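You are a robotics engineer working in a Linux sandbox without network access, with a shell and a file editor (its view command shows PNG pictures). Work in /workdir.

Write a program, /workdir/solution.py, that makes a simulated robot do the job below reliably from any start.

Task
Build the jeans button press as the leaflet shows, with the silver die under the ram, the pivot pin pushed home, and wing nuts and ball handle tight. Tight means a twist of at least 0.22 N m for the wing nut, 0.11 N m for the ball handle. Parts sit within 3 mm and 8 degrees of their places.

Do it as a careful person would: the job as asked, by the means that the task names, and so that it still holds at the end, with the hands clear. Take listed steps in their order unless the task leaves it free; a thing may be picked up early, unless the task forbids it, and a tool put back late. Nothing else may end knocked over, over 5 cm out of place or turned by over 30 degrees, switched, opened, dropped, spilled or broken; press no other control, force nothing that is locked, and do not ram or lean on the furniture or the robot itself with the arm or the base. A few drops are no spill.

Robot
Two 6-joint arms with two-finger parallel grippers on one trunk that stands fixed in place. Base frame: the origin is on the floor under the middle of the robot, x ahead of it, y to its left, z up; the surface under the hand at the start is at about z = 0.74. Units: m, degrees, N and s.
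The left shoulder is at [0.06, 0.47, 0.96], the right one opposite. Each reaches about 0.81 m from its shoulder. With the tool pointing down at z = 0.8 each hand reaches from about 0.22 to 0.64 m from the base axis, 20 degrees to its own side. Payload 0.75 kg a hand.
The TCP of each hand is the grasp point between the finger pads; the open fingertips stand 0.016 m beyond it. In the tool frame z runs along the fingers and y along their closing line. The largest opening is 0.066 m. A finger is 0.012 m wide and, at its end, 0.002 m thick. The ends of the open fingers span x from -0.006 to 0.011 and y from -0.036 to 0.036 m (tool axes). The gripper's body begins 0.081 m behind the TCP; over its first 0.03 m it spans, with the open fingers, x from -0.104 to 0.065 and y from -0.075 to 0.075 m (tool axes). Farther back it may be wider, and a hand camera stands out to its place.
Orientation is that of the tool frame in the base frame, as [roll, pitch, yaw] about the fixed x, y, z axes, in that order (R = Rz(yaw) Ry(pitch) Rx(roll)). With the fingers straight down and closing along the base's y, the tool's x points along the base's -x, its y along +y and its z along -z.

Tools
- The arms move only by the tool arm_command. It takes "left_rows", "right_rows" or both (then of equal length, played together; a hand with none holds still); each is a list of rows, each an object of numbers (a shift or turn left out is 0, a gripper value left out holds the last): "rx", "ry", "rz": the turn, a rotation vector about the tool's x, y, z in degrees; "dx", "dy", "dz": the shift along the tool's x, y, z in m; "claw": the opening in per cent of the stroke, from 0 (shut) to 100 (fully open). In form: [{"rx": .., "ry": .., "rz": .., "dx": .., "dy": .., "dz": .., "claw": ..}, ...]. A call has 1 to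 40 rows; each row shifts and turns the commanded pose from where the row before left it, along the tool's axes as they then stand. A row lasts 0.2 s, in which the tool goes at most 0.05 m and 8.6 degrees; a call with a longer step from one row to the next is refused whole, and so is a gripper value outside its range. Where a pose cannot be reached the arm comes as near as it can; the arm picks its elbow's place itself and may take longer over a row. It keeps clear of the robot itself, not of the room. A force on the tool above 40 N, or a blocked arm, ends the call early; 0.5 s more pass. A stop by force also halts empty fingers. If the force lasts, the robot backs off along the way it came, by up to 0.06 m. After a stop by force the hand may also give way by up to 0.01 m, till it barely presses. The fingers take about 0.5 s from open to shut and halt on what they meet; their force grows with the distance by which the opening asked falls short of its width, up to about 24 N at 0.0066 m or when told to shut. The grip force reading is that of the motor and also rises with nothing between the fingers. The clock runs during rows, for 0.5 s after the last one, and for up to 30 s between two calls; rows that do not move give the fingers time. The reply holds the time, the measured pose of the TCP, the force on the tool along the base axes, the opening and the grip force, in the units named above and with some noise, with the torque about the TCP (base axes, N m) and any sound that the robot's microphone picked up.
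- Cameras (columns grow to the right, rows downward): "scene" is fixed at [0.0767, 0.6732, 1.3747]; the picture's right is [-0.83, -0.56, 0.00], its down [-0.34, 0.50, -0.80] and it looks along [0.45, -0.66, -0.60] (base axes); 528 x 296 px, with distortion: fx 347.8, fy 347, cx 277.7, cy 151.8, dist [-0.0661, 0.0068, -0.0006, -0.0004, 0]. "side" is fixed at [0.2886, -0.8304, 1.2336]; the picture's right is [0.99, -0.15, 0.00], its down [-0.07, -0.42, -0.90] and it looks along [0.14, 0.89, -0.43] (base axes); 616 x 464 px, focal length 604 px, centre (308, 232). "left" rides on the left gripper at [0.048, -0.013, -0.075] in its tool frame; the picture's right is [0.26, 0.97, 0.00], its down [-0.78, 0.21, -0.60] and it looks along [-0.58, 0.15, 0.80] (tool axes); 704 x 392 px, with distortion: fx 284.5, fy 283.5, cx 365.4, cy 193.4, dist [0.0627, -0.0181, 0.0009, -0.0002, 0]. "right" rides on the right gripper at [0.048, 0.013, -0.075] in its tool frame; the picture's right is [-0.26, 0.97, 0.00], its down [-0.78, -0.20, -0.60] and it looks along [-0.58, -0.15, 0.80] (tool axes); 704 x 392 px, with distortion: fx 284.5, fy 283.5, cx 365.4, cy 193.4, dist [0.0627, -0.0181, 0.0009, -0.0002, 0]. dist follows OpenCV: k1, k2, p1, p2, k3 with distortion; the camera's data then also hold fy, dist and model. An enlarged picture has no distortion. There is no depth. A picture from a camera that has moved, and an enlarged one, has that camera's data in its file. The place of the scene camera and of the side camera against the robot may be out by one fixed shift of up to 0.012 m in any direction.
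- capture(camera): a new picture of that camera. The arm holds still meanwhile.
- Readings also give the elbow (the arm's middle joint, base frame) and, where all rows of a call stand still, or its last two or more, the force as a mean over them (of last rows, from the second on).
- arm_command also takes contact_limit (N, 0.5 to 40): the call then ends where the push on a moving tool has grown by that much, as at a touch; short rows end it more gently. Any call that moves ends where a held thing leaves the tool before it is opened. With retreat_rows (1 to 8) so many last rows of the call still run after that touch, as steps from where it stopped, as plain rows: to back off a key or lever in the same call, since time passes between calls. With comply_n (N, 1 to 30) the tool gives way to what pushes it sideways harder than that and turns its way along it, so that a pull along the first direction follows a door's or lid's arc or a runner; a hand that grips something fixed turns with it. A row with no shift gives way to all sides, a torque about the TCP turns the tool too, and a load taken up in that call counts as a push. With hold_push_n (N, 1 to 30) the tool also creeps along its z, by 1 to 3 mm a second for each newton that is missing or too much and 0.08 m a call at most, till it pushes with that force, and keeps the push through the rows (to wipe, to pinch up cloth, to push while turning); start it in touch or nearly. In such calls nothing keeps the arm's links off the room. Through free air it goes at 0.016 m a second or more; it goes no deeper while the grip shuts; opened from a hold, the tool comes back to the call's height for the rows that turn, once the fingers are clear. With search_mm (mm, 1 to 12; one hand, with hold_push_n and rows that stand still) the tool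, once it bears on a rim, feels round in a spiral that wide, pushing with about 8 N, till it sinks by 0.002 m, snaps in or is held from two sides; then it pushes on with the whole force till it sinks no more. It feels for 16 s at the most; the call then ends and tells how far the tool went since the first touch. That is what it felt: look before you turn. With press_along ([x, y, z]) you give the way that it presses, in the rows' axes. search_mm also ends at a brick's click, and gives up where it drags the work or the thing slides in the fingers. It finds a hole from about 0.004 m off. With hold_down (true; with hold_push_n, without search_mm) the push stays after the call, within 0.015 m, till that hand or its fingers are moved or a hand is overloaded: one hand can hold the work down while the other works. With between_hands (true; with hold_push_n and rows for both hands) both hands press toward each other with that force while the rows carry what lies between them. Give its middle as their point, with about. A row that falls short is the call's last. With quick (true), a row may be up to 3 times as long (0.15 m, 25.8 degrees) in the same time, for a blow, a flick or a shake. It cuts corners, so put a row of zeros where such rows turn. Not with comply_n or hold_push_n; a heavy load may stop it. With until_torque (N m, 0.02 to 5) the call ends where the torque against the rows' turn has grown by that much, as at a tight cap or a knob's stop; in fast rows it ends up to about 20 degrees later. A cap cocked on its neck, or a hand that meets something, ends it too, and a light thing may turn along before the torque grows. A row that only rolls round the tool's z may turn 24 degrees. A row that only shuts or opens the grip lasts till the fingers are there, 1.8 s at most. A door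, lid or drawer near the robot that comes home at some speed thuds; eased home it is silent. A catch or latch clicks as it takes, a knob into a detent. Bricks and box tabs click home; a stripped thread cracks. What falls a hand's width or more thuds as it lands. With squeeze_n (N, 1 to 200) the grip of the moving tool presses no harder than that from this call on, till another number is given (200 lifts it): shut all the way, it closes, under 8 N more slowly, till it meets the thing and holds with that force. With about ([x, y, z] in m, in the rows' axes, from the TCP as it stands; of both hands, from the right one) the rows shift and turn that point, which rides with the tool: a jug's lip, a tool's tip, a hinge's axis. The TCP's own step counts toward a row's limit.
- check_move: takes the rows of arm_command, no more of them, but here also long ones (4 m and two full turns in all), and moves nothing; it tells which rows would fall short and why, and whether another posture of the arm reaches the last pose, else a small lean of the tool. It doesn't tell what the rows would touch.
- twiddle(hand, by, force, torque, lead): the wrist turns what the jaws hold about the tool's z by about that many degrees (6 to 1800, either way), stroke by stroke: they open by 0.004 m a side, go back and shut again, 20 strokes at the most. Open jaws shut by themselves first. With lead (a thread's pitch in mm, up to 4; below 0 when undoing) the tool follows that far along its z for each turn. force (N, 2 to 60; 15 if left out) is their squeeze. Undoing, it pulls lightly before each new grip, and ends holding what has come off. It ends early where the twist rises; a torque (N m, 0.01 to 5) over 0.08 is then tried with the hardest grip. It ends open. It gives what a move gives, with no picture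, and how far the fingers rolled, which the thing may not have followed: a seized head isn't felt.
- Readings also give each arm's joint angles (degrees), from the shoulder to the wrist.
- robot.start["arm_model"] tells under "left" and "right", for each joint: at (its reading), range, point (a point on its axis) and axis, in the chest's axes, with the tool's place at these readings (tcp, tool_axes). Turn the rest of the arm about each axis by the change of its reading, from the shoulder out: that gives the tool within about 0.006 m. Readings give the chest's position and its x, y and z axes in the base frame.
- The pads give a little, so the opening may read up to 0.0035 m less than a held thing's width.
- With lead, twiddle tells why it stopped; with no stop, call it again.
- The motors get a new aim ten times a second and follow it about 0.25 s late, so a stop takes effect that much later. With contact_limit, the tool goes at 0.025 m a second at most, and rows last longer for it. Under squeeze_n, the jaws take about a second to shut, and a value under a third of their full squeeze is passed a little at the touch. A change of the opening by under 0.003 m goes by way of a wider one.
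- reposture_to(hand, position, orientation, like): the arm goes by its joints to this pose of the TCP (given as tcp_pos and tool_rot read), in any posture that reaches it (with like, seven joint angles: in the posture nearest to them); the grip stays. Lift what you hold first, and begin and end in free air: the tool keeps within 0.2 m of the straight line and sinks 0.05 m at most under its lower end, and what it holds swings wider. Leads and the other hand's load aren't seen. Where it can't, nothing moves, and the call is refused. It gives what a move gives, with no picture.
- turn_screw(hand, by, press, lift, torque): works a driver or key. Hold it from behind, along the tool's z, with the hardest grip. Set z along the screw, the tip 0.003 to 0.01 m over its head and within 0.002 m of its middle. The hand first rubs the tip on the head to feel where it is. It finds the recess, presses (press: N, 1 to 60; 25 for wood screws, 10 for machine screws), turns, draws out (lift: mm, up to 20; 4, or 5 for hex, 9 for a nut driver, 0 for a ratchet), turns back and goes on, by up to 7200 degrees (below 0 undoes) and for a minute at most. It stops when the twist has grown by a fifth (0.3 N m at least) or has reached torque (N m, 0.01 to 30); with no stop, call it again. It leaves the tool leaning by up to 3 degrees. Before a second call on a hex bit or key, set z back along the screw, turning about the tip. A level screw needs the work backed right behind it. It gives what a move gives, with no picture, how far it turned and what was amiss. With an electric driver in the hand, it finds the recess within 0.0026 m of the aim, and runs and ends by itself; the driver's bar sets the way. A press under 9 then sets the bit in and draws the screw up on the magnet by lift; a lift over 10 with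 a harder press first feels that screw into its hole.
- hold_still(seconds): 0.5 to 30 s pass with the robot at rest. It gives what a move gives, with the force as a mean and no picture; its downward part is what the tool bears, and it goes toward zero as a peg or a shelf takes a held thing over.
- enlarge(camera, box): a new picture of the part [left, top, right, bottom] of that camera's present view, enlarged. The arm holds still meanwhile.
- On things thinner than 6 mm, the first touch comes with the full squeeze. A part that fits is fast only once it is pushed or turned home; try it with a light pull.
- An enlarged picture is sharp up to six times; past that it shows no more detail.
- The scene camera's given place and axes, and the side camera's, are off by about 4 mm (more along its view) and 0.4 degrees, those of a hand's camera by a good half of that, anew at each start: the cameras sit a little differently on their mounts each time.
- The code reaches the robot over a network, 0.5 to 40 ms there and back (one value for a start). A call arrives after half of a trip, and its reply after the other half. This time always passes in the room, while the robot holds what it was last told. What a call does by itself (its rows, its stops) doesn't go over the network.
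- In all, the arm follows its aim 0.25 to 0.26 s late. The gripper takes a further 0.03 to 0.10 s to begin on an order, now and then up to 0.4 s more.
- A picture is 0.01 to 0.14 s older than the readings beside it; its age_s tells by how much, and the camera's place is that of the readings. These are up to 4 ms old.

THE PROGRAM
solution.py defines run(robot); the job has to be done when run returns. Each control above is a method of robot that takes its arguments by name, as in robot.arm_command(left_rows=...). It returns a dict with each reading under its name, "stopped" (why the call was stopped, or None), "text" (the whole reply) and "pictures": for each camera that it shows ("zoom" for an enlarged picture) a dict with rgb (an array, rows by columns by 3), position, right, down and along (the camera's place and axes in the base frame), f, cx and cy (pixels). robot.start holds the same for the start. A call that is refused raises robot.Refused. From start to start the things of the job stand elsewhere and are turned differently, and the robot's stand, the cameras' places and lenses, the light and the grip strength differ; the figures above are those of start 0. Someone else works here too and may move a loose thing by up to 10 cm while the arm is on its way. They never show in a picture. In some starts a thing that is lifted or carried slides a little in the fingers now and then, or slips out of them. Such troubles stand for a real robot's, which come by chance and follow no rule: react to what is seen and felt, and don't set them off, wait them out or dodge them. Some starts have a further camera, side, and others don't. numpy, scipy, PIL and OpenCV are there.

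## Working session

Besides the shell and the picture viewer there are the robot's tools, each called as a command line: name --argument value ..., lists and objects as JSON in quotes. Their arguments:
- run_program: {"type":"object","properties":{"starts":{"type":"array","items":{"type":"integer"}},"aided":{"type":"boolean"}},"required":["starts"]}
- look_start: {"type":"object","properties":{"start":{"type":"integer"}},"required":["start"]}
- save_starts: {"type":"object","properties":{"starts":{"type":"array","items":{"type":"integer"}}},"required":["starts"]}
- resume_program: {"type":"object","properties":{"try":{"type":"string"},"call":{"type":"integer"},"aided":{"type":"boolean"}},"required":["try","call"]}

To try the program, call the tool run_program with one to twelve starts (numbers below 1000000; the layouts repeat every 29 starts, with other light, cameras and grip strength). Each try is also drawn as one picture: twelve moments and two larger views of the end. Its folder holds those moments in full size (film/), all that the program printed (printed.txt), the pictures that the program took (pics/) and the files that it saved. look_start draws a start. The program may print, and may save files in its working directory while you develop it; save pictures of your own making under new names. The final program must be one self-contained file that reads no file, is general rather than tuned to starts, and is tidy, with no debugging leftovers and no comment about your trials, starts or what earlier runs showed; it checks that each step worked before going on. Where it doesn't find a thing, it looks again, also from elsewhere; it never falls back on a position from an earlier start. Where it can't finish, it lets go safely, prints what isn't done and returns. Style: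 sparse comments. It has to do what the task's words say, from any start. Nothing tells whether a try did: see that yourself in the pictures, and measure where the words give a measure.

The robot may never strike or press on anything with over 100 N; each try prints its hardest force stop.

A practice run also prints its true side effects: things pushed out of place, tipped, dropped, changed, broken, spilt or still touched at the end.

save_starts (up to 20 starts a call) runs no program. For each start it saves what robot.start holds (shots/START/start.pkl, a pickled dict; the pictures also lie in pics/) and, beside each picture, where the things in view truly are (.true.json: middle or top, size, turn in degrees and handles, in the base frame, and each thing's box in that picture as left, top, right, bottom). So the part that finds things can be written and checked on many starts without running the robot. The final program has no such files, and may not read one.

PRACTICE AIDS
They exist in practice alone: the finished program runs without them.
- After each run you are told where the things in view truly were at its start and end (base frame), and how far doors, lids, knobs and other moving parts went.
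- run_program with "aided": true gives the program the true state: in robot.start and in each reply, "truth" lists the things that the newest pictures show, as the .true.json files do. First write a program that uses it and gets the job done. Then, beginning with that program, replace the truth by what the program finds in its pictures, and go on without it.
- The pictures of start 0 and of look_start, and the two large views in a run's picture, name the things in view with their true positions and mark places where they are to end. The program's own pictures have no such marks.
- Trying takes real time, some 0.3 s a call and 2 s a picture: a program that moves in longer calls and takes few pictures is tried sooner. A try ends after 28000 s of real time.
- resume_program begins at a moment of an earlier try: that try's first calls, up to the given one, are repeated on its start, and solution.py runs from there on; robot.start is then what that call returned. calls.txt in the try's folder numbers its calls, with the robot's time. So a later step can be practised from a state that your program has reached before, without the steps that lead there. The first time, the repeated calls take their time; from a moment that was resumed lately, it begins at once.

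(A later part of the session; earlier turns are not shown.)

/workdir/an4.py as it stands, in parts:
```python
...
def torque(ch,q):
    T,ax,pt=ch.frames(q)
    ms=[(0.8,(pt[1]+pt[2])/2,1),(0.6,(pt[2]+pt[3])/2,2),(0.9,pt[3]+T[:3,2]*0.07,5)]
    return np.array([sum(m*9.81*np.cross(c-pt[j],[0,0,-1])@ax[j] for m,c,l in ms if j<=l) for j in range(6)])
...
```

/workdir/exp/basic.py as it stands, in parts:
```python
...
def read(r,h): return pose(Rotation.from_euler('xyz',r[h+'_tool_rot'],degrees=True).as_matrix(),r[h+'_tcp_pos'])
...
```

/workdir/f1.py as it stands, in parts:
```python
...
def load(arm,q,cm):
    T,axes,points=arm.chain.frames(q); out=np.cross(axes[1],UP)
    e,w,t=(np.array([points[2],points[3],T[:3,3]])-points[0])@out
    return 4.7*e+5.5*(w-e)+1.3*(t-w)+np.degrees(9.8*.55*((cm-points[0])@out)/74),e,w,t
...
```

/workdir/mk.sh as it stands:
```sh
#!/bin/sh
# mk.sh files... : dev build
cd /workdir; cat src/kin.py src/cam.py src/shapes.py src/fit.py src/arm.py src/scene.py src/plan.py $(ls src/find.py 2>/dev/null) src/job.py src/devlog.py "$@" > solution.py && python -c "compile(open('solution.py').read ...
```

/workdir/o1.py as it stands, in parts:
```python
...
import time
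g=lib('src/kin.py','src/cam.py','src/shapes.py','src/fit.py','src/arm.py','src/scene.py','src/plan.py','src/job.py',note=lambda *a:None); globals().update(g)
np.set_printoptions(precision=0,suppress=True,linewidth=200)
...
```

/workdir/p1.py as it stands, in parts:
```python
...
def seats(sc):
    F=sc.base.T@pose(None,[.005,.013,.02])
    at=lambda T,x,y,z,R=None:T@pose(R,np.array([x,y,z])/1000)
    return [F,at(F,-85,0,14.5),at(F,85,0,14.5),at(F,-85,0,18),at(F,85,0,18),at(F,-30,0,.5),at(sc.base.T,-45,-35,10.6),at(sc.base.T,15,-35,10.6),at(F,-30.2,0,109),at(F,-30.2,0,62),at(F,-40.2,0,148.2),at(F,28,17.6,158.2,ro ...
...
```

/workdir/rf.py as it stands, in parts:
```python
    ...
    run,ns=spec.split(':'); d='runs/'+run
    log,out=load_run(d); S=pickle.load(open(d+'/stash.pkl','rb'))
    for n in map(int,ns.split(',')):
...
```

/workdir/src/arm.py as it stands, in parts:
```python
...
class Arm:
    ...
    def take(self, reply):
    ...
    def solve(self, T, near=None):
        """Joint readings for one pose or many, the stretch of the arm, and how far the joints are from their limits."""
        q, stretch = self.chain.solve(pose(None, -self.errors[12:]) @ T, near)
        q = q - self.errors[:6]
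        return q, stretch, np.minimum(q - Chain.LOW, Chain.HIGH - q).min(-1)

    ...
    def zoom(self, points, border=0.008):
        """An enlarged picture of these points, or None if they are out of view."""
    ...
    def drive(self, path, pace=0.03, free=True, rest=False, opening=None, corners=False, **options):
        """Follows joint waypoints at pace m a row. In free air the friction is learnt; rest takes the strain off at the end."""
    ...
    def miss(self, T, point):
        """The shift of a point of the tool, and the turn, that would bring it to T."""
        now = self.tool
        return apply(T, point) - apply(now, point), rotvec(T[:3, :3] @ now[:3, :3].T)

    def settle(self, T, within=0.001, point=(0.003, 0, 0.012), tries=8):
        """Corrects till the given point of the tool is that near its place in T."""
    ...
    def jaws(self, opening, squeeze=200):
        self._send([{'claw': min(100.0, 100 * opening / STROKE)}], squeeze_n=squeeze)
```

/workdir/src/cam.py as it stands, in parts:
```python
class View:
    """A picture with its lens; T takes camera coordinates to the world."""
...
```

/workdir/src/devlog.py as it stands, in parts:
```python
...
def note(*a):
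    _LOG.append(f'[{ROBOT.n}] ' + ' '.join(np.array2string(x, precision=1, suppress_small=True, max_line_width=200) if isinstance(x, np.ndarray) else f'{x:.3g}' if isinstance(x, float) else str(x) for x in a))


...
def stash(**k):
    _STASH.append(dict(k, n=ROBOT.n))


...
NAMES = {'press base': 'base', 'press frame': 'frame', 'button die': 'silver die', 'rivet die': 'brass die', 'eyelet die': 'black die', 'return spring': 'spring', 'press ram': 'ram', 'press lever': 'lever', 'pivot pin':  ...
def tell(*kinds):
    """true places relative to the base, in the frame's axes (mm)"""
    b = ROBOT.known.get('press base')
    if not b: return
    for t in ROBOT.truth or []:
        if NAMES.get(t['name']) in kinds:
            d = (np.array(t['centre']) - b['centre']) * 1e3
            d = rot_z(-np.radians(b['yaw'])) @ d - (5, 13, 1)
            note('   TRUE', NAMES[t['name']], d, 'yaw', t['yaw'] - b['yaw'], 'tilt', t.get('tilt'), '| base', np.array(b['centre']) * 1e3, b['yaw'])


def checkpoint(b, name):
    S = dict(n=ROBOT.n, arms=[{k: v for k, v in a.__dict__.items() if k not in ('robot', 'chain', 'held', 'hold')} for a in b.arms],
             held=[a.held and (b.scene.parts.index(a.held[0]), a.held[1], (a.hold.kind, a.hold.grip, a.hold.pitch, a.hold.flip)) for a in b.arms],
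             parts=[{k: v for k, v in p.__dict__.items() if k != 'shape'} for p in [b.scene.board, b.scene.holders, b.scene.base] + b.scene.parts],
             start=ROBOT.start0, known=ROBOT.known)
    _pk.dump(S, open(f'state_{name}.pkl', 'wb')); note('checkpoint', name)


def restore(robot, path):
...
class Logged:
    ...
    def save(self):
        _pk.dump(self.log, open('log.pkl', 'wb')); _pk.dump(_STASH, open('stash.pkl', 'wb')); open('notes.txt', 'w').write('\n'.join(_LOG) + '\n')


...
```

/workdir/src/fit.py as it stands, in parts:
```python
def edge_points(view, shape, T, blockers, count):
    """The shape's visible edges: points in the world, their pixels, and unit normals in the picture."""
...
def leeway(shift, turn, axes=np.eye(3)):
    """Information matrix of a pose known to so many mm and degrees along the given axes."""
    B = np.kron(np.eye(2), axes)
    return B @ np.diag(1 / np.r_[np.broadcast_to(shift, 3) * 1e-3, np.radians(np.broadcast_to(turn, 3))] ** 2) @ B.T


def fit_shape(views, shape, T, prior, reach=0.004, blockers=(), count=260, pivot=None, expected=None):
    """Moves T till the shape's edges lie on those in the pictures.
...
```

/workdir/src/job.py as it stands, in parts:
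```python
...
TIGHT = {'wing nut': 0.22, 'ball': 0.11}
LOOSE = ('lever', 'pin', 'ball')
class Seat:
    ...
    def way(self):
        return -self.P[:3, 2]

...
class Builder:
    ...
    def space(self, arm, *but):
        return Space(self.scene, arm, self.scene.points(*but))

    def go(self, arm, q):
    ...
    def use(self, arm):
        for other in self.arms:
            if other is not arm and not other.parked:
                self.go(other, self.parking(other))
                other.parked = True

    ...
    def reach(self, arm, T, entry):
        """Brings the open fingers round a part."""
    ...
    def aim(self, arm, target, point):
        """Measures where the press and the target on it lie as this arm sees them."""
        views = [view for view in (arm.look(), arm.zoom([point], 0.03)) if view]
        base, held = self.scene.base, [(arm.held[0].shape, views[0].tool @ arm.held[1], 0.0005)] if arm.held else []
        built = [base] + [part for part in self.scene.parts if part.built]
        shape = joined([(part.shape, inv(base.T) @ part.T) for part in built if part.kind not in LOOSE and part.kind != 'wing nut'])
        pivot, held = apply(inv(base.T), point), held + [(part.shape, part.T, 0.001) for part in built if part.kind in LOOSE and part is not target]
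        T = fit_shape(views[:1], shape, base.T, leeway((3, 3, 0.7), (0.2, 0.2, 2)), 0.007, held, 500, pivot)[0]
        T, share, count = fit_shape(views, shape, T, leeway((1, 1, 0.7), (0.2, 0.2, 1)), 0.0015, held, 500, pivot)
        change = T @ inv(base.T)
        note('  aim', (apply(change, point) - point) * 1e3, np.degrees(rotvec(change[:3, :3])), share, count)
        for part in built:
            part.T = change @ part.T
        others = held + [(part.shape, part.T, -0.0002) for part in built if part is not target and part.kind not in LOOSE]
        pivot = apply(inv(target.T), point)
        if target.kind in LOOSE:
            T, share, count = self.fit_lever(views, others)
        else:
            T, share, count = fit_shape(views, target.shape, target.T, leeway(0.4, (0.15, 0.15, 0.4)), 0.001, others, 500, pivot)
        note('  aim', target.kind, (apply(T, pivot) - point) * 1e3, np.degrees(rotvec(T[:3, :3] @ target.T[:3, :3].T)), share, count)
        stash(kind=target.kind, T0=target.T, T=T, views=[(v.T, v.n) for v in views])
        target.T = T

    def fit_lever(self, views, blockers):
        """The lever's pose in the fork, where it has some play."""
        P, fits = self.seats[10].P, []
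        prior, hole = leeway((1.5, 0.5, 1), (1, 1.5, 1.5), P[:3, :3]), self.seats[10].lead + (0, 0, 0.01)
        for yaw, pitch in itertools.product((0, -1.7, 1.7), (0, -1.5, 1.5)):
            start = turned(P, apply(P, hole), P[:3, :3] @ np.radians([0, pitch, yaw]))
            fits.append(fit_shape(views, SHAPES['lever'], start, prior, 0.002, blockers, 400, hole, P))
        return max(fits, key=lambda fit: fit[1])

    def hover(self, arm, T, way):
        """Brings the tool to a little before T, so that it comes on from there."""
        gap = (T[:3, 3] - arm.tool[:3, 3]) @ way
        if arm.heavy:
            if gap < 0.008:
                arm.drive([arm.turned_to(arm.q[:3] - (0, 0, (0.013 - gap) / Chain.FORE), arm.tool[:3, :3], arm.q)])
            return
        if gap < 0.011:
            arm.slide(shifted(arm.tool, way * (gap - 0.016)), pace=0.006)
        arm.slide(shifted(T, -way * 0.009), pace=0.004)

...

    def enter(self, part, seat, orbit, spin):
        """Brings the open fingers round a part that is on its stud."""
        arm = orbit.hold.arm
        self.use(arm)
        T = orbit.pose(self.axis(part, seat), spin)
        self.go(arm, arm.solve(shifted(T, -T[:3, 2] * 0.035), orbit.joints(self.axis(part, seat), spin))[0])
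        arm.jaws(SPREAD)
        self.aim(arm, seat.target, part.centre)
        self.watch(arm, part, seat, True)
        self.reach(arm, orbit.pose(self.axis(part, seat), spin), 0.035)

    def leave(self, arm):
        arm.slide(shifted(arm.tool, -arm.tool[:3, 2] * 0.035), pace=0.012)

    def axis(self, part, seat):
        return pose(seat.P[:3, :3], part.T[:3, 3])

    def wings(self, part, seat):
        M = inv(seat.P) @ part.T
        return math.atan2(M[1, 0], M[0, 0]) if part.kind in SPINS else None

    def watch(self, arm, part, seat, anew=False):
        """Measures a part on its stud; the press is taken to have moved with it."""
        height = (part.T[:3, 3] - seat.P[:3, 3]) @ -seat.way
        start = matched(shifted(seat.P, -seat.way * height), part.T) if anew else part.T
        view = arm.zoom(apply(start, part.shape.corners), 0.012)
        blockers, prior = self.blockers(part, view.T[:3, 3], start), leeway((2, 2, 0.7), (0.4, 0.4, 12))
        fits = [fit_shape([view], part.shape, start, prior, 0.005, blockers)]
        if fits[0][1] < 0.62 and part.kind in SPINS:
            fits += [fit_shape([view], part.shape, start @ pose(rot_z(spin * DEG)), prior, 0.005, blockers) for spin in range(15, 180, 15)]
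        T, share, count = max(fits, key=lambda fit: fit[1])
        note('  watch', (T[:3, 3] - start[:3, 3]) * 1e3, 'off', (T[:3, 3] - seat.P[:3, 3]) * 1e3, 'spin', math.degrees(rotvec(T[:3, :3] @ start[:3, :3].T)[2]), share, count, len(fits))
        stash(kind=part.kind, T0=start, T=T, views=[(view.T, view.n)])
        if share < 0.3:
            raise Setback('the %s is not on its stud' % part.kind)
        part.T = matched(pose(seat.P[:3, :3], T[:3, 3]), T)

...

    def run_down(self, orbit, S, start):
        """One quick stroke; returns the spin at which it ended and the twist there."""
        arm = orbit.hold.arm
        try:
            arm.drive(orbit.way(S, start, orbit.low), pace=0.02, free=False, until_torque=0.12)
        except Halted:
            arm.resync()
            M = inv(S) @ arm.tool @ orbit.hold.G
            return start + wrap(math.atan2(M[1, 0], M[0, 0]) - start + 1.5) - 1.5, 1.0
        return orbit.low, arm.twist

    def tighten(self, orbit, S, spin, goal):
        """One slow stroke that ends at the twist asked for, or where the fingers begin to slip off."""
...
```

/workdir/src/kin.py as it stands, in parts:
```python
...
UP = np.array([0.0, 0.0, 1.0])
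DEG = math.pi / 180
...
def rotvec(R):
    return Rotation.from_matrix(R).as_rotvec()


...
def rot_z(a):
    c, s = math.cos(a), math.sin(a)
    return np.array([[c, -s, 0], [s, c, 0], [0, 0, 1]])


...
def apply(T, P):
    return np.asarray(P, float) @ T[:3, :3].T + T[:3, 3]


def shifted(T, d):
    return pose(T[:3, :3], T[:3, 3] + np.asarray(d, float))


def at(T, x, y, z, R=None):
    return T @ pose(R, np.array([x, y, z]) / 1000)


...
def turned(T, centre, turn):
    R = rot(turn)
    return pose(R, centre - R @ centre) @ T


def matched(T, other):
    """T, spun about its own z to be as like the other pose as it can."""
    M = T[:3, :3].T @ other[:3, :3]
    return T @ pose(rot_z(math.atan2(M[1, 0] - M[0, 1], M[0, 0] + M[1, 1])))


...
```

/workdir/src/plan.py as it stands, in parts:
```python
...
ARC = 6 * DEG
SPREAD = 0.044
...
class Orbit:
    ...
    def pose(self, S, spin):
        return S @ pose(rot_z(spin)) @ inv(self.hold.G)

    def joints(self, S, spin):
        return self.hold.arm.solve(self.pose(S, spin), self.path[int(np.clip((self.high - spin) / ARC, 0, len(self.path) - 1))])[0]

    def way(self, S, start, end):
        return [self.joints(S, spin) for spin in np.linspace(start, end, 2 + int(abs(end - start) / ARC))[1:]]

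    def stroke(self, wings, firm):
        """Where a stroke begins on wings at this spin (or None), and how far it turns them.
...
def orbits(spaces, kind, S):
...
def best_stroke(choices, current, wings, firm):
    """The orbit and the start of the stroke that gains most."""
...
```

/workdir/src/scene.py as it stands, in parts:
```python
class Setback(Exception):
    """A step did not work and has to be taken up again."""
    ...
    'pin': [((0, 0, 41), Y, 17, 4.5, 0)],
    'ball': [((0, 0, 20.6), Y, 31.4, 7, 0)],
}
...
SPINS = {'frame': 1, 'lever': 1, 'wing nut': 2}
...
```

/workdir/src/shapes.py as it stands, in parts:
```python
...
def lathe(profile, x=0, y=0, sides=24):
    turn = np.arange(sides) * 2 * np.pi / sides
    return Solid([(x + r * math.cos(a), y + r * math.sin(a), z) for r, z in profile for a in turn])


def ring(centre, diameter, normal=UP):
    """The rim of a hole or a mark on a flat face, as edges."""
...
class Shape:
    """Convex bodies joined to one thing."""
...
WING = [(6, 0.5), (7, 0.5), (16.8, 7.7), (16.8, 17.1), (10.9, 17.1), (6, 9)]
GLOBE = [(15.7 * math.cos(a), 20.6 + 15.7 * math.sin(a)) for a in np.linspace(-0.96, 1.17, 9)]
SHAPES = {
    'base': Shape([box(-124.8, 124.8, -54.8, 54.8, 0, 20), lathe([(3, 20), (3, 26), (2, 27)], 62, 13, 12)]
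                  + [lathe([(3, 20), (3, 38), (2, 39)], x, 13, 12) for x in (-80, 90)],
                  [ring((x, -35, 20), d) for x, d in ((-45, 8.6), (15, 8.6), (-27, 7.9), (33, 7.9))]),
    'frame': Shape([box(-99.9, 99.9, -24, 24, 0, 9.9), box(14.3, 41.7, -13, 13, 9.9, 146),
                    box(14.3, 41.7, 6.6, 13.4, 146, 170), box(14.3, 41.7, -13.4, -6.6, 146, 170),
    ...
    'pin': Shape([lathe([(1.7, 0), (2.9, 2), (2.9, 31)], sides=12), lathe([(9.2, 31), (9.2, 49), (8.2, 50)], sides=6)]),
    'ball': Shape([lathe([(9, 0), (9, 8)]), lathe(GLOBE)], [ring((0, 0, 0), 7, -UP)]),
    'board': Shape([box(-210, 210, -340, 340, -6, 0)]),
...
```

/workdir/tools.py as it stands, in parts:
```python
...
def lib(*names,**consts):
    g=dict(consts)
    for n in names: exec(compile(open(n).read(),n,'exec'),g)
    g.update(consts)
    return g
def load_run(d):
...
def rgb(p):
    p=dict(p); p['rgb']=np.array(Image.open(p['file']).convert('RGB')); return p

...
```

View /workdir/tmp/ov.png

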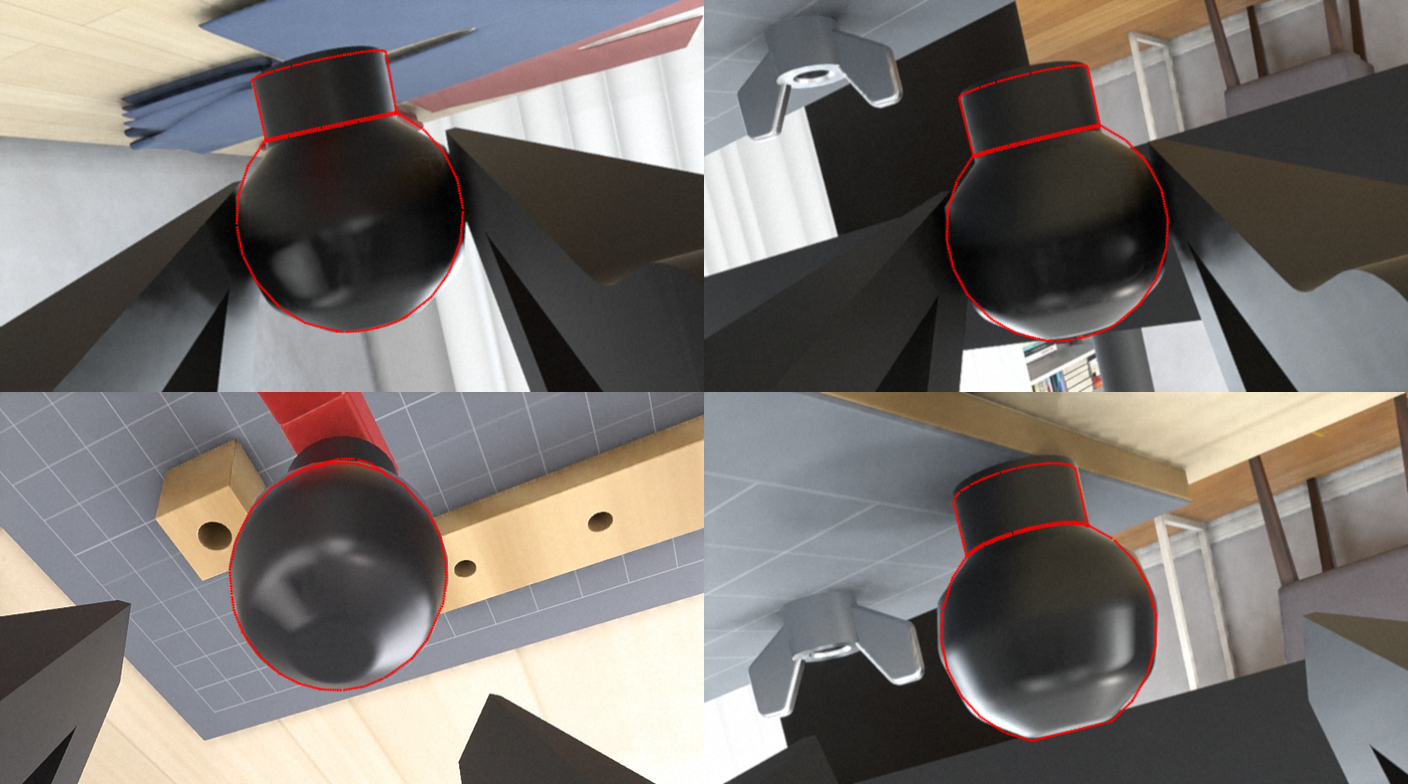

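```bash
cd /workdir && grep -h -A0 -o '"name": "ball handle"[^}]*' shots/2/pics/*.true.json shots/2/*.true.json 2>/dev/null | head -2; python - <<'E'
import glob,json
for f in glob.glob('/workdir/shots/2/**/*.true.json',recursive=True)[:1]:
    d=json.load(open(f)); d=d if isinstance(d,list) else d.get('things',d)
    for t in d: print(t['name'],t.get('size'))
E
cat > b1.py <<'E'
from tools import *
import cv2
from scipy.optimize import minimize
g=lib('src/kin.py','src/cam.py','src/shapes.py','src/fit.py'); globals().update(g)
d='runs/030_start2'; log,out=load_run(d); S=pickle.load(open(d+'/stash.pkl','rb'))
items=[]
for n in (487,496,498,529,587,593,619):
    o=[o for o in out if o['n']==n][0]; v=View(rgb(o['pic']))
    s,T=[(s,T) for s in S for T,m in s.get('views',[]) if m==n and s['kind']=='ball'][-1]; v.T=T
    items.append((v,s['T'],n))
def shape(x):
    return Shape([lathe([(x[0],0),(x[0],x[1])]),lathe([(x[2],x[1]),(x[3],x[4]),(x[5],x[6]),(x[7],x[8]),(x[9],x[10])])],[ring((0,0,0),7,-UP)])
def score(x,show=False):
    sh=shape(x); tot=0; tiles=[]
    for v,T,n in items:
        pr=leeway((3,3,.15),(.2,.2,3)) if n==487 else leeway(1.5,(2,2,2))
        P,share,c=fit_shape([v],sh,T,pr,0.003); tot+=share*(2 if n==487 else 1)
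        if show:
            print(n,round(share,2),(P[:3,3]-T[:3,3])*1e3,np.degrees(rotvec(P[:3,:3]@T[:3,:3].T)))
            im=v.rgb.copy(); _,px,_=edge_points(v,sh,P,[],300)
            for p in px: cv2.circle(im,(int(p[0]*16),int(p[1]*16)),10,(255,0,0),-1,cv2.LINE_AA,4)
            tiles.append(cv2.resize(im,(704,392)))
    if show: Image.fromarray(np.vstack([np.hstack(tiles[:2]),np.hstack([tiles[2],tiles[5]])])).save('tmp/ov.png')
    return tot/(len(items)+1)
x=np.array([9,9,9,15,16,16,22,13,30,7,35.]); best=score(x); rng=np.random.default_rng(0)
for step in (1,.5,.5,.25,.25):
    for k in range(len(x)):
        for sg in (1,-1):
            while True:
                y=x.copy(); y[k]+=sg*step; s=score(y)
                if s>best: x,best=y,s
                else: break
    print(step,x,best,flush=True)
score(x,True)
E
python b1.py
```

```text
"name": "ball handle", "centre": [0.317, -0.303, 0.763], "size": [0.032, 0.032, 0.035], "yaw": -42.0, "tilt": 0, "foot_top_z": [0.746, 0.781]
--
press frame [0.2, 0.048, 0.17]
washer [0.018, 0.018, 0.002]
washer [0.018, 0.018, 0.002]
button die [0.022, 0.022, 0.026]
rivet die [0.018, 0.018, 0.026]
eyelet die [0.018, 0.018, 0.026]
return spring [0.019, 0.019, 0.026]
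press ram [0.022, 0.022, 0.086]
press lever [0.164, 0.012, 0.02]
pivot pin [0.018, 0.016, 0.05]
wing nut [0.034, 0.014, 0.018]
wing nut [0.034, 0.014, 0.018]
ball handle [0.032, 0.032, 0.035]
press base [0.25, 0.11, 0.039]
grey project board [0.68, 0.42, 0.036]
1 [ 9.  9.  9. 15. 15. 16. 22. 13. 30.  6. 35.] 0.732333331897396
0.5 [ 9.   9.   9.  15.  15.  16.  21.5 13.  30.   6.  35. ] 0.7329057817188467
0.5 [ 9.   9.   9.  15.  15.  16.  21.5 13.  30.   6.  35. ] 0.7329057817188467
0.25 [ 9.    9.    9.   14.75 14.5  16.   21.75 13.   30.25  6.   35.  ] 0.7735776387927722
0.25 [ 9.    9.    9.   14.75 14.5  16.   21.5  13.   30.25  6.   35.  ] 0.773683944061428
487 0.77 [ 0.2688816  -0.15699551  0.10860078] [-5.58989769e-04  4.36180105e-02 -7.52613644e-01]
496 0.72 [ 1.98929001 -1.00171524 -0.50832014] [ 1.15490278  0.58926652 -0.40930956]
498 0.72 [-1.30094107 -2.77144874 -0.36162033] [1.86848637 0.6290884  0.37503235]
529 0.73 [-1.51858719 -3.04118174 -0.32927092] [ 1.92151897  0.74885799 -0.45691014]
587 0.78 [-2.08958534 -1.68345856  0.27232521] [ 0.55662919 -3.10453577  0.35789661]
593 0.84 [-0.02763629  0.51568063 -0.55736765] [ 1.40715114  0.26005481 -0.51337277]
619 0.86 [-0.22444915  0.03036312 -0.10635599] [0.31563879 0.85245353 0.10786784]
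```

View /workdir/tmp/ov.png

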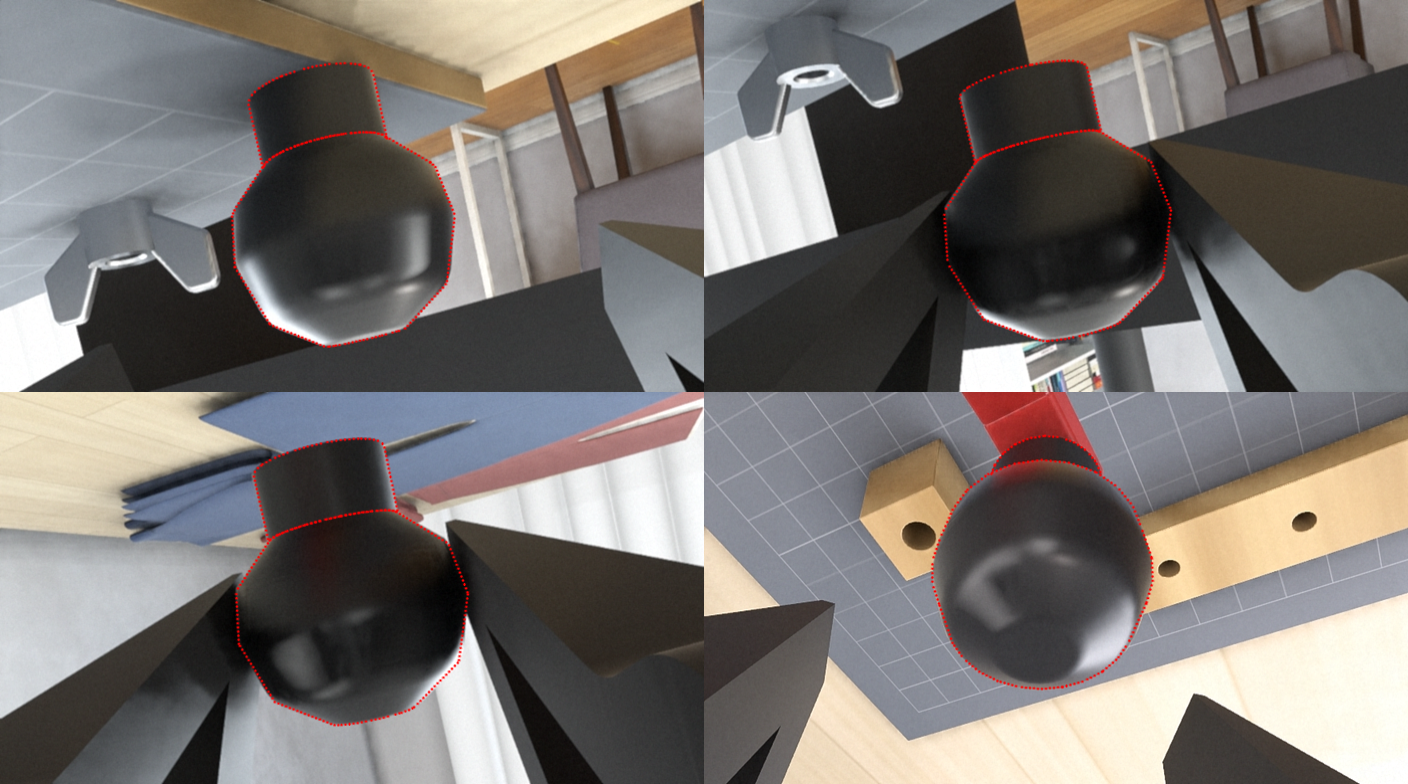

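```bash
cd /workdir && python - <<'E'
s=open('src/shapes.py').read()
s=s.replace("GLOBE = [(15.7 * math.cos(a), 20.6 + 15.7 * math.sin(a)) for a in np.linspace(-0.96, 1.17, 9)]\n","")
s=s.replace("lathe([(9, 0), (9, 8)]), lathe(GLOBE)]","lathe([(9, 0), (9, 9)]), lathe([(9, 9), (14.7, 14.5), (16, 21.5), (13, 30.2), (6, 35)])]")
open('src/shapes.py','w').write(s)
s=open('src/scene.py').read()
s=s.replace("[((0, 0, 20.6), Y, 31.4, 7, 0)]","[((0, 0, 21.5), Y, 32, 7, 0)]")
open('src/scene.py','w').write(s)
s=open('src/job.py').read()
s=s.replace("""        if target.kind in LOOSE:
            T, share, count = self.fit_lever(views, others)
        else:
""","""        if target.kind == 'lever':
            T, share, count = self.fit_lever(views, others, pivot)
        else:
""")
a=s.index("    def fit_lever("); b=s.index("    def hover(")
s=s[:a]+'''    def fit_lever(self, views, blockers, pivot):
        """The lever's pose in the fork, where it has some play."""
        P, fits = self.seats[10].P, []
        prior, hole = leeway(3, (1, 1.5, 1.5), P[:3, :3]), apply(P, self.seats[10].lead + (0, 0, 0.01))
        for yaw, pitch, along in itertools.product((0, -1.7, 1.7), (0, -1.5, 1.5), (0, -3, 3)):
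            start = turned(at(P, along, 0, 0), hole, P[:3, :3] @ np.radians([0, pitch, yaw]))
            fits.append(fit_shape(views, SHAPES['lever'], start, prior, 0.003, blockers, 400, pivot, P))
        return max(fits, key=lambda fit: fit[1])

'''+s[b:]
a=s.index("    def enter("); b=s.index("    def leave(")
s=s[:a]+'''    def enter(self, part, seat, orbit, spin):
        """Brings the open fingers round a part that is on its stud."""
        arm = orbit.hold.arm
        self.use(arm)
        T = orbit.pose(self.axis(part, seat), spin)
        self.go(arm, arm.solve(shifted(T, -T[:3, 2] * 0.035), orbit.joints(self.axis(part, seat), spin))[0])
        arm.jaws(SPREAD)
        self.aim(arm, self.scene.base, part.centre)
        self.watch(arm, part, seat, 0.008 if part.kind == 'ball' else 0.005)
        self.reach(arm, orbit.pose(self.axis(part, seat), spin), 0.035)

'''+s[b:]
a=s.index("    def watch("); b=s.index("    def run_down(")
s=s[:a]+'''    def watch(self, arm, part, seat, reach=0.005):
        """Measures a part on its stud."""
        start = part.T
        view = arm.zoom(apply(start, part.shape.corners), 0.012)
        blockers, prior = self.blockers(part, view.T[:3, 3], start), leeway((2, 2, 0.7), (0.4, 0.4, 12))
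        fits = [fit_shape([view], part.shape, start, prior, reach, blockers)]
        if fits[0][1] < 0.62 and part.kind in SPINS:
            fits += [fit_shape([view], part.shape, start @ pose(rot_z(spin * DEG)), prior, reach, blockers) for spin in range(15, 180, 15)]
        T, share, count = max(fits, key=lambda fit: fit[1])
        note('  watch', (T[:3, 3] - start[:3, 3]) * 1e3, 'off', (T[:3, 3] - seat.P[:3, 3]) * 1e3, 'spin', math.degrees(rotvec(T[:3, :3] @ start[:3, :3].T)[2]), share, count, len(fits))
        stash(kind=part.kind, T0=start, T=T, views=[(view.T, view.n)])
        if share < 0.3:
            raise Setback('the %s is not on its stud' % part.kind)
        part.T = matched(pose(seat.P[:3, :3], T[:3, 3]), T)

    def screw(self, part, seat):
        """Runs a part down its stud stroke by stroke, and tightens it."""
        choices = orbits([self.space(arm, part) for arm in self.arms], part.kind, seat.P)
        orbit, firm, idle = None, False, {arm: [0.08] for arm in self.arms}
        for count in range(80):
            before, (orbit, start) = orbit, best_stroke(choices, orbit, self.wings(part, seat), firm)
            arm = orbit.hold.arm
            if orbit is not before:
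                if before:
                    self.leave(before.hold.arm)
                note('orbit', arm.side, orbit.hold.pitch / DEG, orbit.hold.flip, (orbit.high - orbit.low) / DEG, orbit.price)
                self.enter(part, seat, orbit, start)
                anchor, spin = part.T[:3, 3], start
                start = max(orbit.stroke(self.wings(part, seat), firm)[0], orbit.low)
            S = self.axis(part, seat)
            arm.drive(orbit.way(S, spin, start), pace=0.03)
            arm.settle(orbit.pose(S, start), 0.0013, tries=4)
            arm.jaws(0)
            width = arm.width
            if not orbit.hold.width - 0.004 < width < 0.036:
                raise Setback('missed the ' + part.kind)
            friction = np.median(idle[arm][-7:])
            goal = friction + 1.7 * TIGHT[part.kind]
            if firm:
                spin, twist = self.tighten(orbit, S, start, goal)
            else:
                spin, twist = self.run_down(orbit, S, start, np.clip(1.3 * (anchor - S[:3, 3]), -0.003, 0.003) * (1, 1, 0))
            note('  stroke', count, 'firm' if firm else '', 'from', (orbit.high - start) / DEG, 'by', (start - spin) / DEG, 'width', width * 1e3, arm.width * 1e3, 'twist %.2f' % twist,
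                 '(%.2f)' % arm.torque[2], 'friction %.2f' % friction, 'miss', arm.miss(orbit.pose(S, spin), (0.003, 0, 0.012))[0] * 1e3, 'drift', (S[:3, 3] - anchor) * 1e3)
            arm.jaws(SPREAD)
            part.T = expected = part.T @ pose(rot_z(spin - start))
            self.watch(arm, part, seat)
            tell(part.kind)
            if firm and twist >= goal:
                return self.leave(arm)
            behind = (rotvec(part.T[:3, :3] @ expected[:3, :3].T)[2] + 1.2) % math.pi - 1.2 if part.kind in SPINS else 0
            firm = twist > friction + 0.1 or behind > 8 * DEG
            if not firm:
                idle[arm].append(twist)
        raise Setback('the %s does not get tight' % part.kind)

'''+s[b:]
s=s.replace('''    def run_down(self, orbit, S, start):
        """One quick stroke; returns the spin at which it ended and the twist there."""
        arm = orbit.hold.arm
        try:
            arm.drive(orbit.way(S, start, orbit.low), pace''','''    def run_down(self, orbit, S, start, pull):
        """One quick stroke that also draws the press back by pull; returns the spin at which it ended and the twist there."""
        arm = orbit.hold.arm
        try:
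            arm.drive(orbit.way(S, start, orbit.low, pull), pace''')
open('src/job.py','w').write(s)
s=open('src/plan.py').read()
s=s.replace('''    def way(self, S, start, end):
        return [self.joints(S, spin) for spin in np.linspace(start, end, 2 + int(abs(end - start) / ARC))[1:]]
''','''    def way(self, S, start, end, pull=np.zeros(3)):
        shares = np.linspace(0, 1, 2 + int(abs(end - start) / ARC))[1:]
        return [self.joints(shifted(S, pull * share), start + (end - start) * share) for share in shares]
''')
open('src/plan.py','w').write(s)
s=open('src/devlog.py').read()
s=s.replace("        if NAMES.get(t['name']) in kinds:\n","        if NAMES.get(t['name']) in kinds and np.abs(np.subtract(t['centre'], b['centre'])[:2] / (.06, .13)).max() < 1:\n")
open('src/devlog.py','w').write(s)
E
cat > exp/e25.py <<'E'


def main(robot):
    now = robot.start
    path, k = ('031_start7/state_3in', 3) if now['clock'] < 500 else ('030_start2/state_12in', 12)
    b = restore(robot, '/workdir/runs/' + path + '.pkl')
    for a in b.arms: a.take(now)
    part, seat = b.scene.parts[k], b.seats[k]
    b.screw(part, seat)
    checkpoint(b, str(k))
    if k == 12:
        TIGHT['ball'] = 0.4
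        b.screw(part, seat)
E
./mk.sh exp/e25.py
```

```text
(no output)
```

resume_program --try "runs/030_start2" --call 587 --aided true

```text
start 2: the program ran to its end; ended at 699 s after 6 calls; force stops 0; side effects: none; picture: runs/032_start2/film.png
truly, at the start (base frame, m): press frame middle [0.593, -0.29, 0.831], turned 164.0 degrees; washer middle [0.322, 0.125, 0.755], turned -90.0 degrees; washer middle [0.322, 0.075, 0.755], turned -90.0 degrees; button die middle [0.504, 0.226, 0.759], turned 164.0 degrees; rivet die middle [0.329, 0.285, 0.759], turned -59.0 degrees; eyelet die middle [0.278, 0.059, 0.759], turned 173.0 degrees; return spring middle [0.565, 0.152, 0.759], turned -71.0 degrees; press ram middle [0.57, -0.096, 0.789], turned 41.0 degrees; press lever middle [0.384, 0.028, 0.756], turned -90.0 degrees; pivot pin middle [0.378, -0.16, 0.754], turned -90.0 degrees; wing nut middle [0.351, 0.209, 0.755], turned 70.0 degrees; wing nut middle [0.306, -0.248, 0.755], turned 68.0 degrees; ball handle middle [0.317, -0.303, 0.763], turned -42.0 degrees; press base middle [0.479, 0.03, 0.765], turned -90.0 degrees; grey project board middle [0.482, 0.03, 0.758], turned -90.0 degrees
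truly, at the end (base frame, m): press frame middle [0.492, 0.026, 0.851], turned -90.0 degrees; washer middle [0.322, 0.125, 0.755], turned -90.0 degrees; washer middle [0.322, 0.075, 0.755], turned -90.0 degrees; button die middle [0.491, 0.055, 0.779], turned -90.0 degrees; rivet die middle [0.444, 0.075, 0.769], turned 165.0 degrees; eyelet die middle [0.444, 0.016, 0.769], turned 59.0 degrees; return spring middle [0.492, 0.056, 0.889], turned -87.0 degrees; press ram middle [0.492, 0.056, 0.871], turned -33.0 degrees; press lever middle [0.49, 0.064, 0.924], turned -89.0 degrees; pivot pin middle [0.484, -0.004, 0.924], turned -87.0 degrees; wing nut middle [0.351, 0.209, 0.755], turned 70.0 degrees; wing nut middle [0.306, -0.248, 0.755], turned 68.0 degrees; ball handle middle [0.488, 0.136, 0.945], turned -152.0 degrees; press base middle [0.479, 0.03, 0.765], turned -90.0 degrees; grey project board middle [0.482, 0.03, 0.758], turned -90.0 degrees; button press leaflet middle [0.813, 0.014, 0.873], turned -92.0 degrees
rew(part, seat)
    ~~~~~~~^^^^^^^^^^^^
  File "solution.py", line 1756, in screw
    self.enter(part, seat, orbit, start)
    ~~~~~~~~~~^^^^^^^^^^^^^^^^^^^^^^^^^^
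  File "solution.py", line 1718, in enter
    self.reach(arm, orbit.pose(self.axis(part, seat), spin), 0.035)
    ~~~~~~~~~~^^^^^^^^^^^^^^^^^^^^^^^^^^^^^^^^^^^^^^^^^^^^^^^^^^^^^
  File "solution.py", line 1484, in reach
    arm.slide(shifted(T, -T[:3, 2] * back), pace=pace)
    ~~~~~~~~~^^^^^^^^^^^^^^^^^^^^^^^^^^^^^^^^^^^^^^^^^
  File "solution.py", line 796, in slide
    raise Halted('out of reach')
<run_path>.Halted: out of reach
```

resume_program --try "runs/031_start7" --call 247 --aided true

```text
start 7: the program ran to its end; ended at 774 s after 299 calls; force stops 0; side effects: none; picture: runs/033_start7/film.png
truly, at the start (base frame, m): press frame middle [0.475, -0.242, 0.831], turned 151.0 degrees; washer middle [0.272, 0.175, 0.755], turned -90.0 degrees; button die middle [0.46, 0.243, 0.759], turned -143.0 degrees; rivet die middle [0.289, 0.383, 0.759], turned 171.0 degrees; eyelet die middle [0.559, 0.313, 0.759], turned 77.0 degrees; return spring middle [0.605, 0.268, 0.759], turned -88.0 degrees; press ram middle [0.577, 0.11, 0.789], turned 12.0 degrees; press lever middle [0.458, -0.071, 0.756], turned -178.0 degrees; pivot pin middle [0.328, -0.11, 0.754], turned -90.0 degrees; wing nut middle [0.362, 0.244, 0.755], turned -54.0 degrees; wing nut middle [0.568, -0.008, 0.755], turned 127.0 degrees; ball handle middle [0.314, -0.31, 0.757], turned 38.0 degrees; press base middle [0.429, 0.08, 0.765], turned -90.0 degrees; grey project board middle [0.432, 0.08, 0.758], turned -90.0 degrees; button press leaflet middle [0.773, 0.079, 0.873], turned -94.0 degrees
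truly, at the end (base frame, m): press frame middle [0.446, 0.063, 0.851], turned -91.0 degrees; washer middle [0.447, 0.149, 0.777], turned 59.0 degrees; button die middle [0.461, 0.243, 0.759], turned -143.0 degrees; rivet die middle [0.29, 0.383, 0.759], turned 171.0 degrees; eyelet die middle [0.56, 0.313, 0.759], turned 77.0 degrees; return spring middle [0.606, 0.268, 0.759], turned -88.0 degrees; press ram middle [0.578, 0.11, 0.789], turned 12.0 degrees; press lever middle [0.459, -0.071, 0.756], turned -178.0 degrees; pivot pin middle [0.329, -0.11, 0.754], turned -90.0 degrees; wing nut middle [0.447, 0.149, 0.787], turned 11.0 degrees; wing nut middle [0.569, -0.008, 0.755], turned 127.0 degrees; ball handle middle [0.314, -0.31, 0.757], turned 38.0 degrees; grey project board middle [0.433, 0.08, 0.758], turned -90.0 degrees; press base middle [0.433, 0.069, 0.765], turned -91.0 degrees; button press leaflet middle [0.773, 0.079, 0.873], turned -94.0 degrees
```

```bash
cd /workdir; for d in $(ls runs | tail -2); do echo "## $d"; grep -v -E "reach|go " runs/$d/notes.txt | cut -c1-200 | head -120; done
```

```text
## 032_start2
[587] orbit left 24 -1 174 0.726
[592]   aim [-0.  0.  0.] [-0.  0. -0.] 0 0
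[592]   aim base [-0.  0.  0.] [-0.  0. -0.] 0 0
[593]   watch [-4.3 -1.9 -0.2] off [-4.  -3.9  5.3] spin -5.22 0.694 172 1
[593] Traceback (most recent call last):
  File "solution.py", line 1917, in run
    try: main(ROBOT)
         ~~~~^^^^^^^
  File "solution.py", line 1929, in main
    b.screw(part, seat)
    ~~~~~~~^^^^^^^^^^^^
  File "solution.py", line 1756, in screw
    self.enter(part, seat, orbit, start)
    ~~~~~~~~~~^^^^^^^^^^^^^^^^^^^^^^^^^^
  File "solution.py", line 1718, in enter
    ~~~~~~~~~~^^^^^^^^^^^^^^^^^^^^^^^^^^^^^^^^^^^^^^^^^^^^^^^^^^^^^
    arm.slide(shifted(T, -T[:3, 2] * back), pace=pace)
    ~~~~~~~~~^^^^^^^^^^^^^^^^^^^^^^^^^^^^^^^^^^^^^^^^^
  File "solution.py", line 796, in slide

[593] cpu 1.6 clock 698
## 033_start7
[247] orbit left 24 -1 156 1.35
[251]   aim [-2.7  1.  -0.7] [-0.4 -0.4 -0. ] 0.501 529
[251]   aim base [ 0.2 -0.2  0.1] [0.  0.1 0. ] 0.798 571
[252]   watch [ 2.2 -0.3  0.5] off [ 1.6 -0.4  5.6] spin 0.157 0.644 199 1
[265]   stroke 0  from 27.1 by 129 width 12.7 12.7 twist 0.05 (0.08) friction 0.08 miss [-1.4  0.   0.2] drift [0. 0. 0.]
[267]   watch [ 1.2 -0.3  0.2] off [ 2.8 -0.7  5.8] spin 7.2 0.693 192 1
[267]    TRUE wing nut [-84.8   0.4  27. ] yaw 268 tilt 0 | base [429.  80. 765.] -89
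[273]   stroke 1  from 0 by 156 width 12.7 12.7 twist 0.10 (0.10) friction 0.06 miss [3.4 0.9 1.1] drift [ 1.2 -0.3  0.2]
[275]   watch [ 0.4 -1.1 -0.2] off [ 3.2 -1.8  5.5] spin -0.545 0.689 207 1
[275]    TRUE wing nut [-84.8   0.4  26. ] yaw 112 tilt 0 | base [429.  78. 765.] -89
[281]   stroke 2  from 0 by 156 width 12.7 12.7 twist 0.13 (0.12) friction 0.08 miss [4.1 1.2 1.1] drift [ 1.6 -1.4 -0. ]
[283]   watch [ 0.5 -1.2 -0.5] off [ 3.7 -3.   5. ] spin -5.47 0.678 193 1
[283]    TRUE wing nut [-84.8   1.4  26. ] yaw -49 tilt 0 | base [429.  77. 765.] -89
[291]   stroke 3  from 0 by 156 width 12.7 12.7 twist 0.03 (0.07) friction 0.09 miss [1.9 0.7 2.5] drift [ 2.2 -2.6 -0.6]
[293]   watch [ 0.5 -0.9 -0.4] off [ 4.2 -3.9  4.6] spin 153 0.711 199 12
[293]    TRUE wing nut [-85.  -1.  25.] yaw 129 tilt 0 | base [430.  76. 765.] -90
[296]    >> arm_command stopped in row 4 (left hand): the torque grew by the amount asked; the commanded pose is now the measured one stopped in row 4 (left hand): the torque grew by the amount asked;
[297]   stroke 4  from 0 by 0.865 width 12.7 12.7 twist 1.00 (-0.01) friction 0.08 miss [1.6 1.  0.9] drift [ 2.6 -3.5 -0.9]
[299]   watch [-3.4 -1.  -0.5] off [ 0.8 -4.9  4.1] spin -22.4 0.662 190 1
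[299]    TRUE wing nut [-84.8   0.4  25. ] yaw 104 tilt 0 | base [429.  76. 765.] -89
[333]   twists -0.02 -0.01 -0.01 0.00 0.09 0.07 0.07 0.03 -0.02 0.01 0.06 0.06 0.05 0.06 0.07 0.04 0.07 0.05 0.02 0.01 0.01 0.03 0.04 0.11 0.05 0.08 0.09 0.06 0.10
[333]   stroke 5 firm from 0 by 87 width 12.7 12.7 twist 0.06 (0.12) friction 0.08 miss [-3.1  0.5  0.2] drift [-0.8 -4.5 -1.4]
[335]   watch [ 2.9 -0.3 -0.1] off [ 3.7 -5.2  4. ] spin 178 0.598 198 12
[335]    TRUE wing nut [-86.   0.  25.] yaw 16 tilt 0 | base [430.  74. 765.] -90
[339]   stroke 6  from 42.8 by 113 width 12.7 12.7 twist 0.08 (0.11) friction 0.07 miss [-1.1  0.7 -0.3] drift [ 2.1 -4.8 -1.5]
[341]   watch [ 1.4 -0.6 -0.2] off [ 5.  -5.8  3.8] spin 8.89 0.688 194 1
[341]    TRUE wing nut [-85.   0.  25.] yaw -89 tilt 0 | base [430.  74. 765.] -90
[372]   twists 0.03 0.03 0.03 0.04 0.04 0.00 0.04 -0.00 0.02 0.01 0.04 0.07 0.08 -0.00 -0.02 0.02 0.05 0.08 0.06 0.12 0.10 0.04 0.08 0.09 0.10 0.02 0.08 0.05 0.07
[372]   stroke 7 firm from 0 by 87 width 12.7 12.7 twist 0.05 (0.08) friction 0.07 miss [-0.2  1.7  1.5] drift [ 3.5 -5.3 -1.7]
[374]   watch [-0.1  0.4 -0.7] off [ 5.  -5.3  3.1] spin -2.35 0.6 196 12
[374]    TRUE wing nut [-85.   0.  25.] yaw 184 tilt 0 | base [431.  75. 765.] -90
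[378]   stroke 8  from 56.5 by 99.5 width 12.7 12.7 twist 0.05 (0.09) friction 0.06 miss [-0.2  0.2  0.8] drift [ 3.4 -4.9 -2.4]
[380]   watch [ 0.5 -0.6  0.1] off [ 5.5 -5.9  3.2] spin 7.79 0.702 194 1
[380]    TRUE wing nut [-85.   0.  24.] yaw 90 tilt 0 | base [431.  75. 765.] -90
[385]   stroke 9  from 0 by 156 width 12.7 12.7 twist 0.06 (0.08) friction 0.05 miss [3.5 0.3 2.3] drift [ 3.9 -5.5 -2.3]
[387]   watch [ 0.2 -1.4 -0.3] off [ 5.7 -7.3  2.9] spin -0.639 0.672 207 1
[387]    TRUE wing nut [-85.  -1.  24.] yaw -67 tilt 0 | base [431.  73. 765.] -90
[390]    >> arm_command stopped in row 4 (left hand): the torque grew by the amount asked; the commanded pose is now the measured one stopped in row 4 (left hand): the torque grew by the amount asked;
[391]   stroke 10  from 0 by 3.43 width 12.7 12.7 twist 1.00 (0.08) friction 0.06 miss [2.1 0.6 1.1] drift [ 4.1 -6.9 -2.6]
[393]   watch [-4.4 -0.  -0.5] off [ 1.2 -7.3  2.4] spin -7.92 0.663 186 1
[393]    TRUE wing nut [-84.8   0.4  24. ] yaw -78 tilt 0 | base [429.  73. 765.] -89
[428]   twists -0.03 0.06 0.05 0.06 0.05 0.02 0.02 0.02 -0.00 0.01 0.01 0.03 0.05 0.03 0.03 0.05 -0.01 0.06 0.07 0.02 0.04 0.07 0.08 0.01 0.06 0.09 0.06 0.07 -0.00
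[428]   stroke 11 firm from 0 by 87 width 13 12.7 twist -0.00 (0.03) friction 0.06 miss [-0.8  0.4  1.3] drift [-0.3 -6.9 -3.1]
[430]   watch [ 0.6 -0.6 -0.3] off [ 1.8 -7.9  2.2] spin 0.0801 0.608 191 12
[430]    TRUE wing nut [-84.8   0.4  24. ] yaw 195 tilt 0 | base [429.  72. 765.] -89
[434]   stroke 12  from 43.1 by 113 width 12.7 12.7 twist 0.13 (0.15) friction 0.05 miss [-1.1  0.3  0.4] drift [ 0.3 -7.5 -3.4]
[436]   watch [ 3.3 -1.1 -0. ] off [ 5.1 -9.   2.2] spin 10.1 0.705 195 1
[436]    TRUE wing nut [-85.   0.  23.] yaw 92 tilt 0 | base [430.  71. 765.] -90
[469]   twists 0.02 0.02 0.02 0.08 0.01 0.05 0.03 0.05 -0.00 -0.01 -0.00 -0.02 0.01 0.05 0.01 0.05 0.11 0.00 0.09 0.11 0.06 0.05 0.02 0.01 0.12 0.06 0.13 0.07 0.11
[469]   stroke 13 firm from 0 by 87 width 12.7 12.7 twist 0.07 (0.12) friction 0.05 miss [0.7 2.  1.7] drift [ 3.5 -8.6 -3.4]
[471]   watch [-0.7  0.8 -0.3] off [ 4.4 -8.3  1.8] spin 177 0.604 195 12
[471]    TRUE wing nut [-85.   0.  23.] yaw 4 tilt 0 | base [431.  72. 765.] -90
[474]   stroke 14  from 56.2 by 99.8 width 12.7 12.7 twist 0.05 (0.09) friction 0.05 miss [-0.3  0.5  0.4] drift [ 2.9 -7.9 -3.7]
[476]   watch [ 1.9 -1.  -0. ] off [ 6.3 -9.3  1.8] spin 8.35 0.695 194 1
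[476]    TRUE wing nut [-85.   0.  23.] yaw -89 tilt 0 | base [431.  71. 765.] -90
[507]   twists 0.02 0.01 0.02 0.02 0.02 0.02 -0.02 -0.01 0.01 -0.00 0.02 0.01 -0.00 0.01 0.10 0.05 0.07 0.11 0.01 0.00 0.05 0.05 0.09 0.03 0.04 0.07 0.07 0.14 0.10
[507]   stroke 15 firm from 0 by 87 width 12.7 12.7 twist 0.10 (0.11) friction 0.05 miss [0.7 1.8 1.6] drift [ 4.8 -8.9 -3.7]
[509]   watch [-0.9  0.8 -0.5] off [ 5.5 -8.5  1.3] spin -2.02 0.6 195 12
[509]    TRUE wing nut [-85.   0.  23.] yaw 183 tilt 0 | base [432.  71. 765.] -90
[513]   stroke 16  from 56.7 by 99.3 width 12.7 12.7 twist 0.07 (0.09) friction 0.06 miss [-1.   0.5  0.1] drift [ 3.9 -8.1 -4.3]
[515]   watch [ 1.1 -0.3  0.1] off [ 6.6 -8.8  1.4] spin 7.93 0.69 190 1
[515]    TRUE wing nut [-85.   1.  22.] yaw 90 tilt 0 | base [431.  71. 765.] -90
[521]   stroke 17  from 0 by 156 width 12.7 12.7 twist 0.11 (0.09) friction 0.06 miss [5.2 1.  1.8] drift [ 5.  -8.4 -4.2]
[523]   watch [-0.6 -2.3 -0. ] off [  5.9 -11.1   1.3] spin -1.07 0.688 203 1
[523]    TRUE wing nut [-85.   0.  22.] yaw -67 tilt 0 | base [431.  69. 765.] -90
[531]    >> arm_command stopped in row 16 (left hand): the torque grew by the amount asked; the commanded pose is now the measured one stopped in row 16 (left hand): the torque grew by the amount aske
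[532]   stroke 18  from 0 by 155 width 12.7 13 twist 1.00 (-0.01) friction 0.07 miss [3.8 0.1 1.2] drift [  4.4 -10.7  -4.2]
[534]   watch [ 0.8 -1.5 -0.9] off [  6.7 -12.6   0.4] spin -4.97 0.641 194 1
[534]    TRUE wing nut [-85.   0.  21.] yaw 134 tilt 0 | base [432.  68. 765.] -90
[543]   twists 0.33 0.38 0.42 0.44 0.41 0.51 0.54
[543]   stroke 19 firm from 0 by 21 width 16.9 17.2 twist 0.51 (0.54) friction 0.07 miss [1.1 1.1 2.2] drift [  5.1 -12.2  -5.1]
[545]   watch [ 0.3  0.3 -0.5] off [  7.  -12.3  -0.1] spin -12.3 0.607 190 12
[545]    TRUE wing nut [-85.2  -0.4  21. ] yaw 102 tilt 0 | base [433.  69. 765.] -91
[546] checkpoint 3
[546] cpu 6.39 clock 774
```

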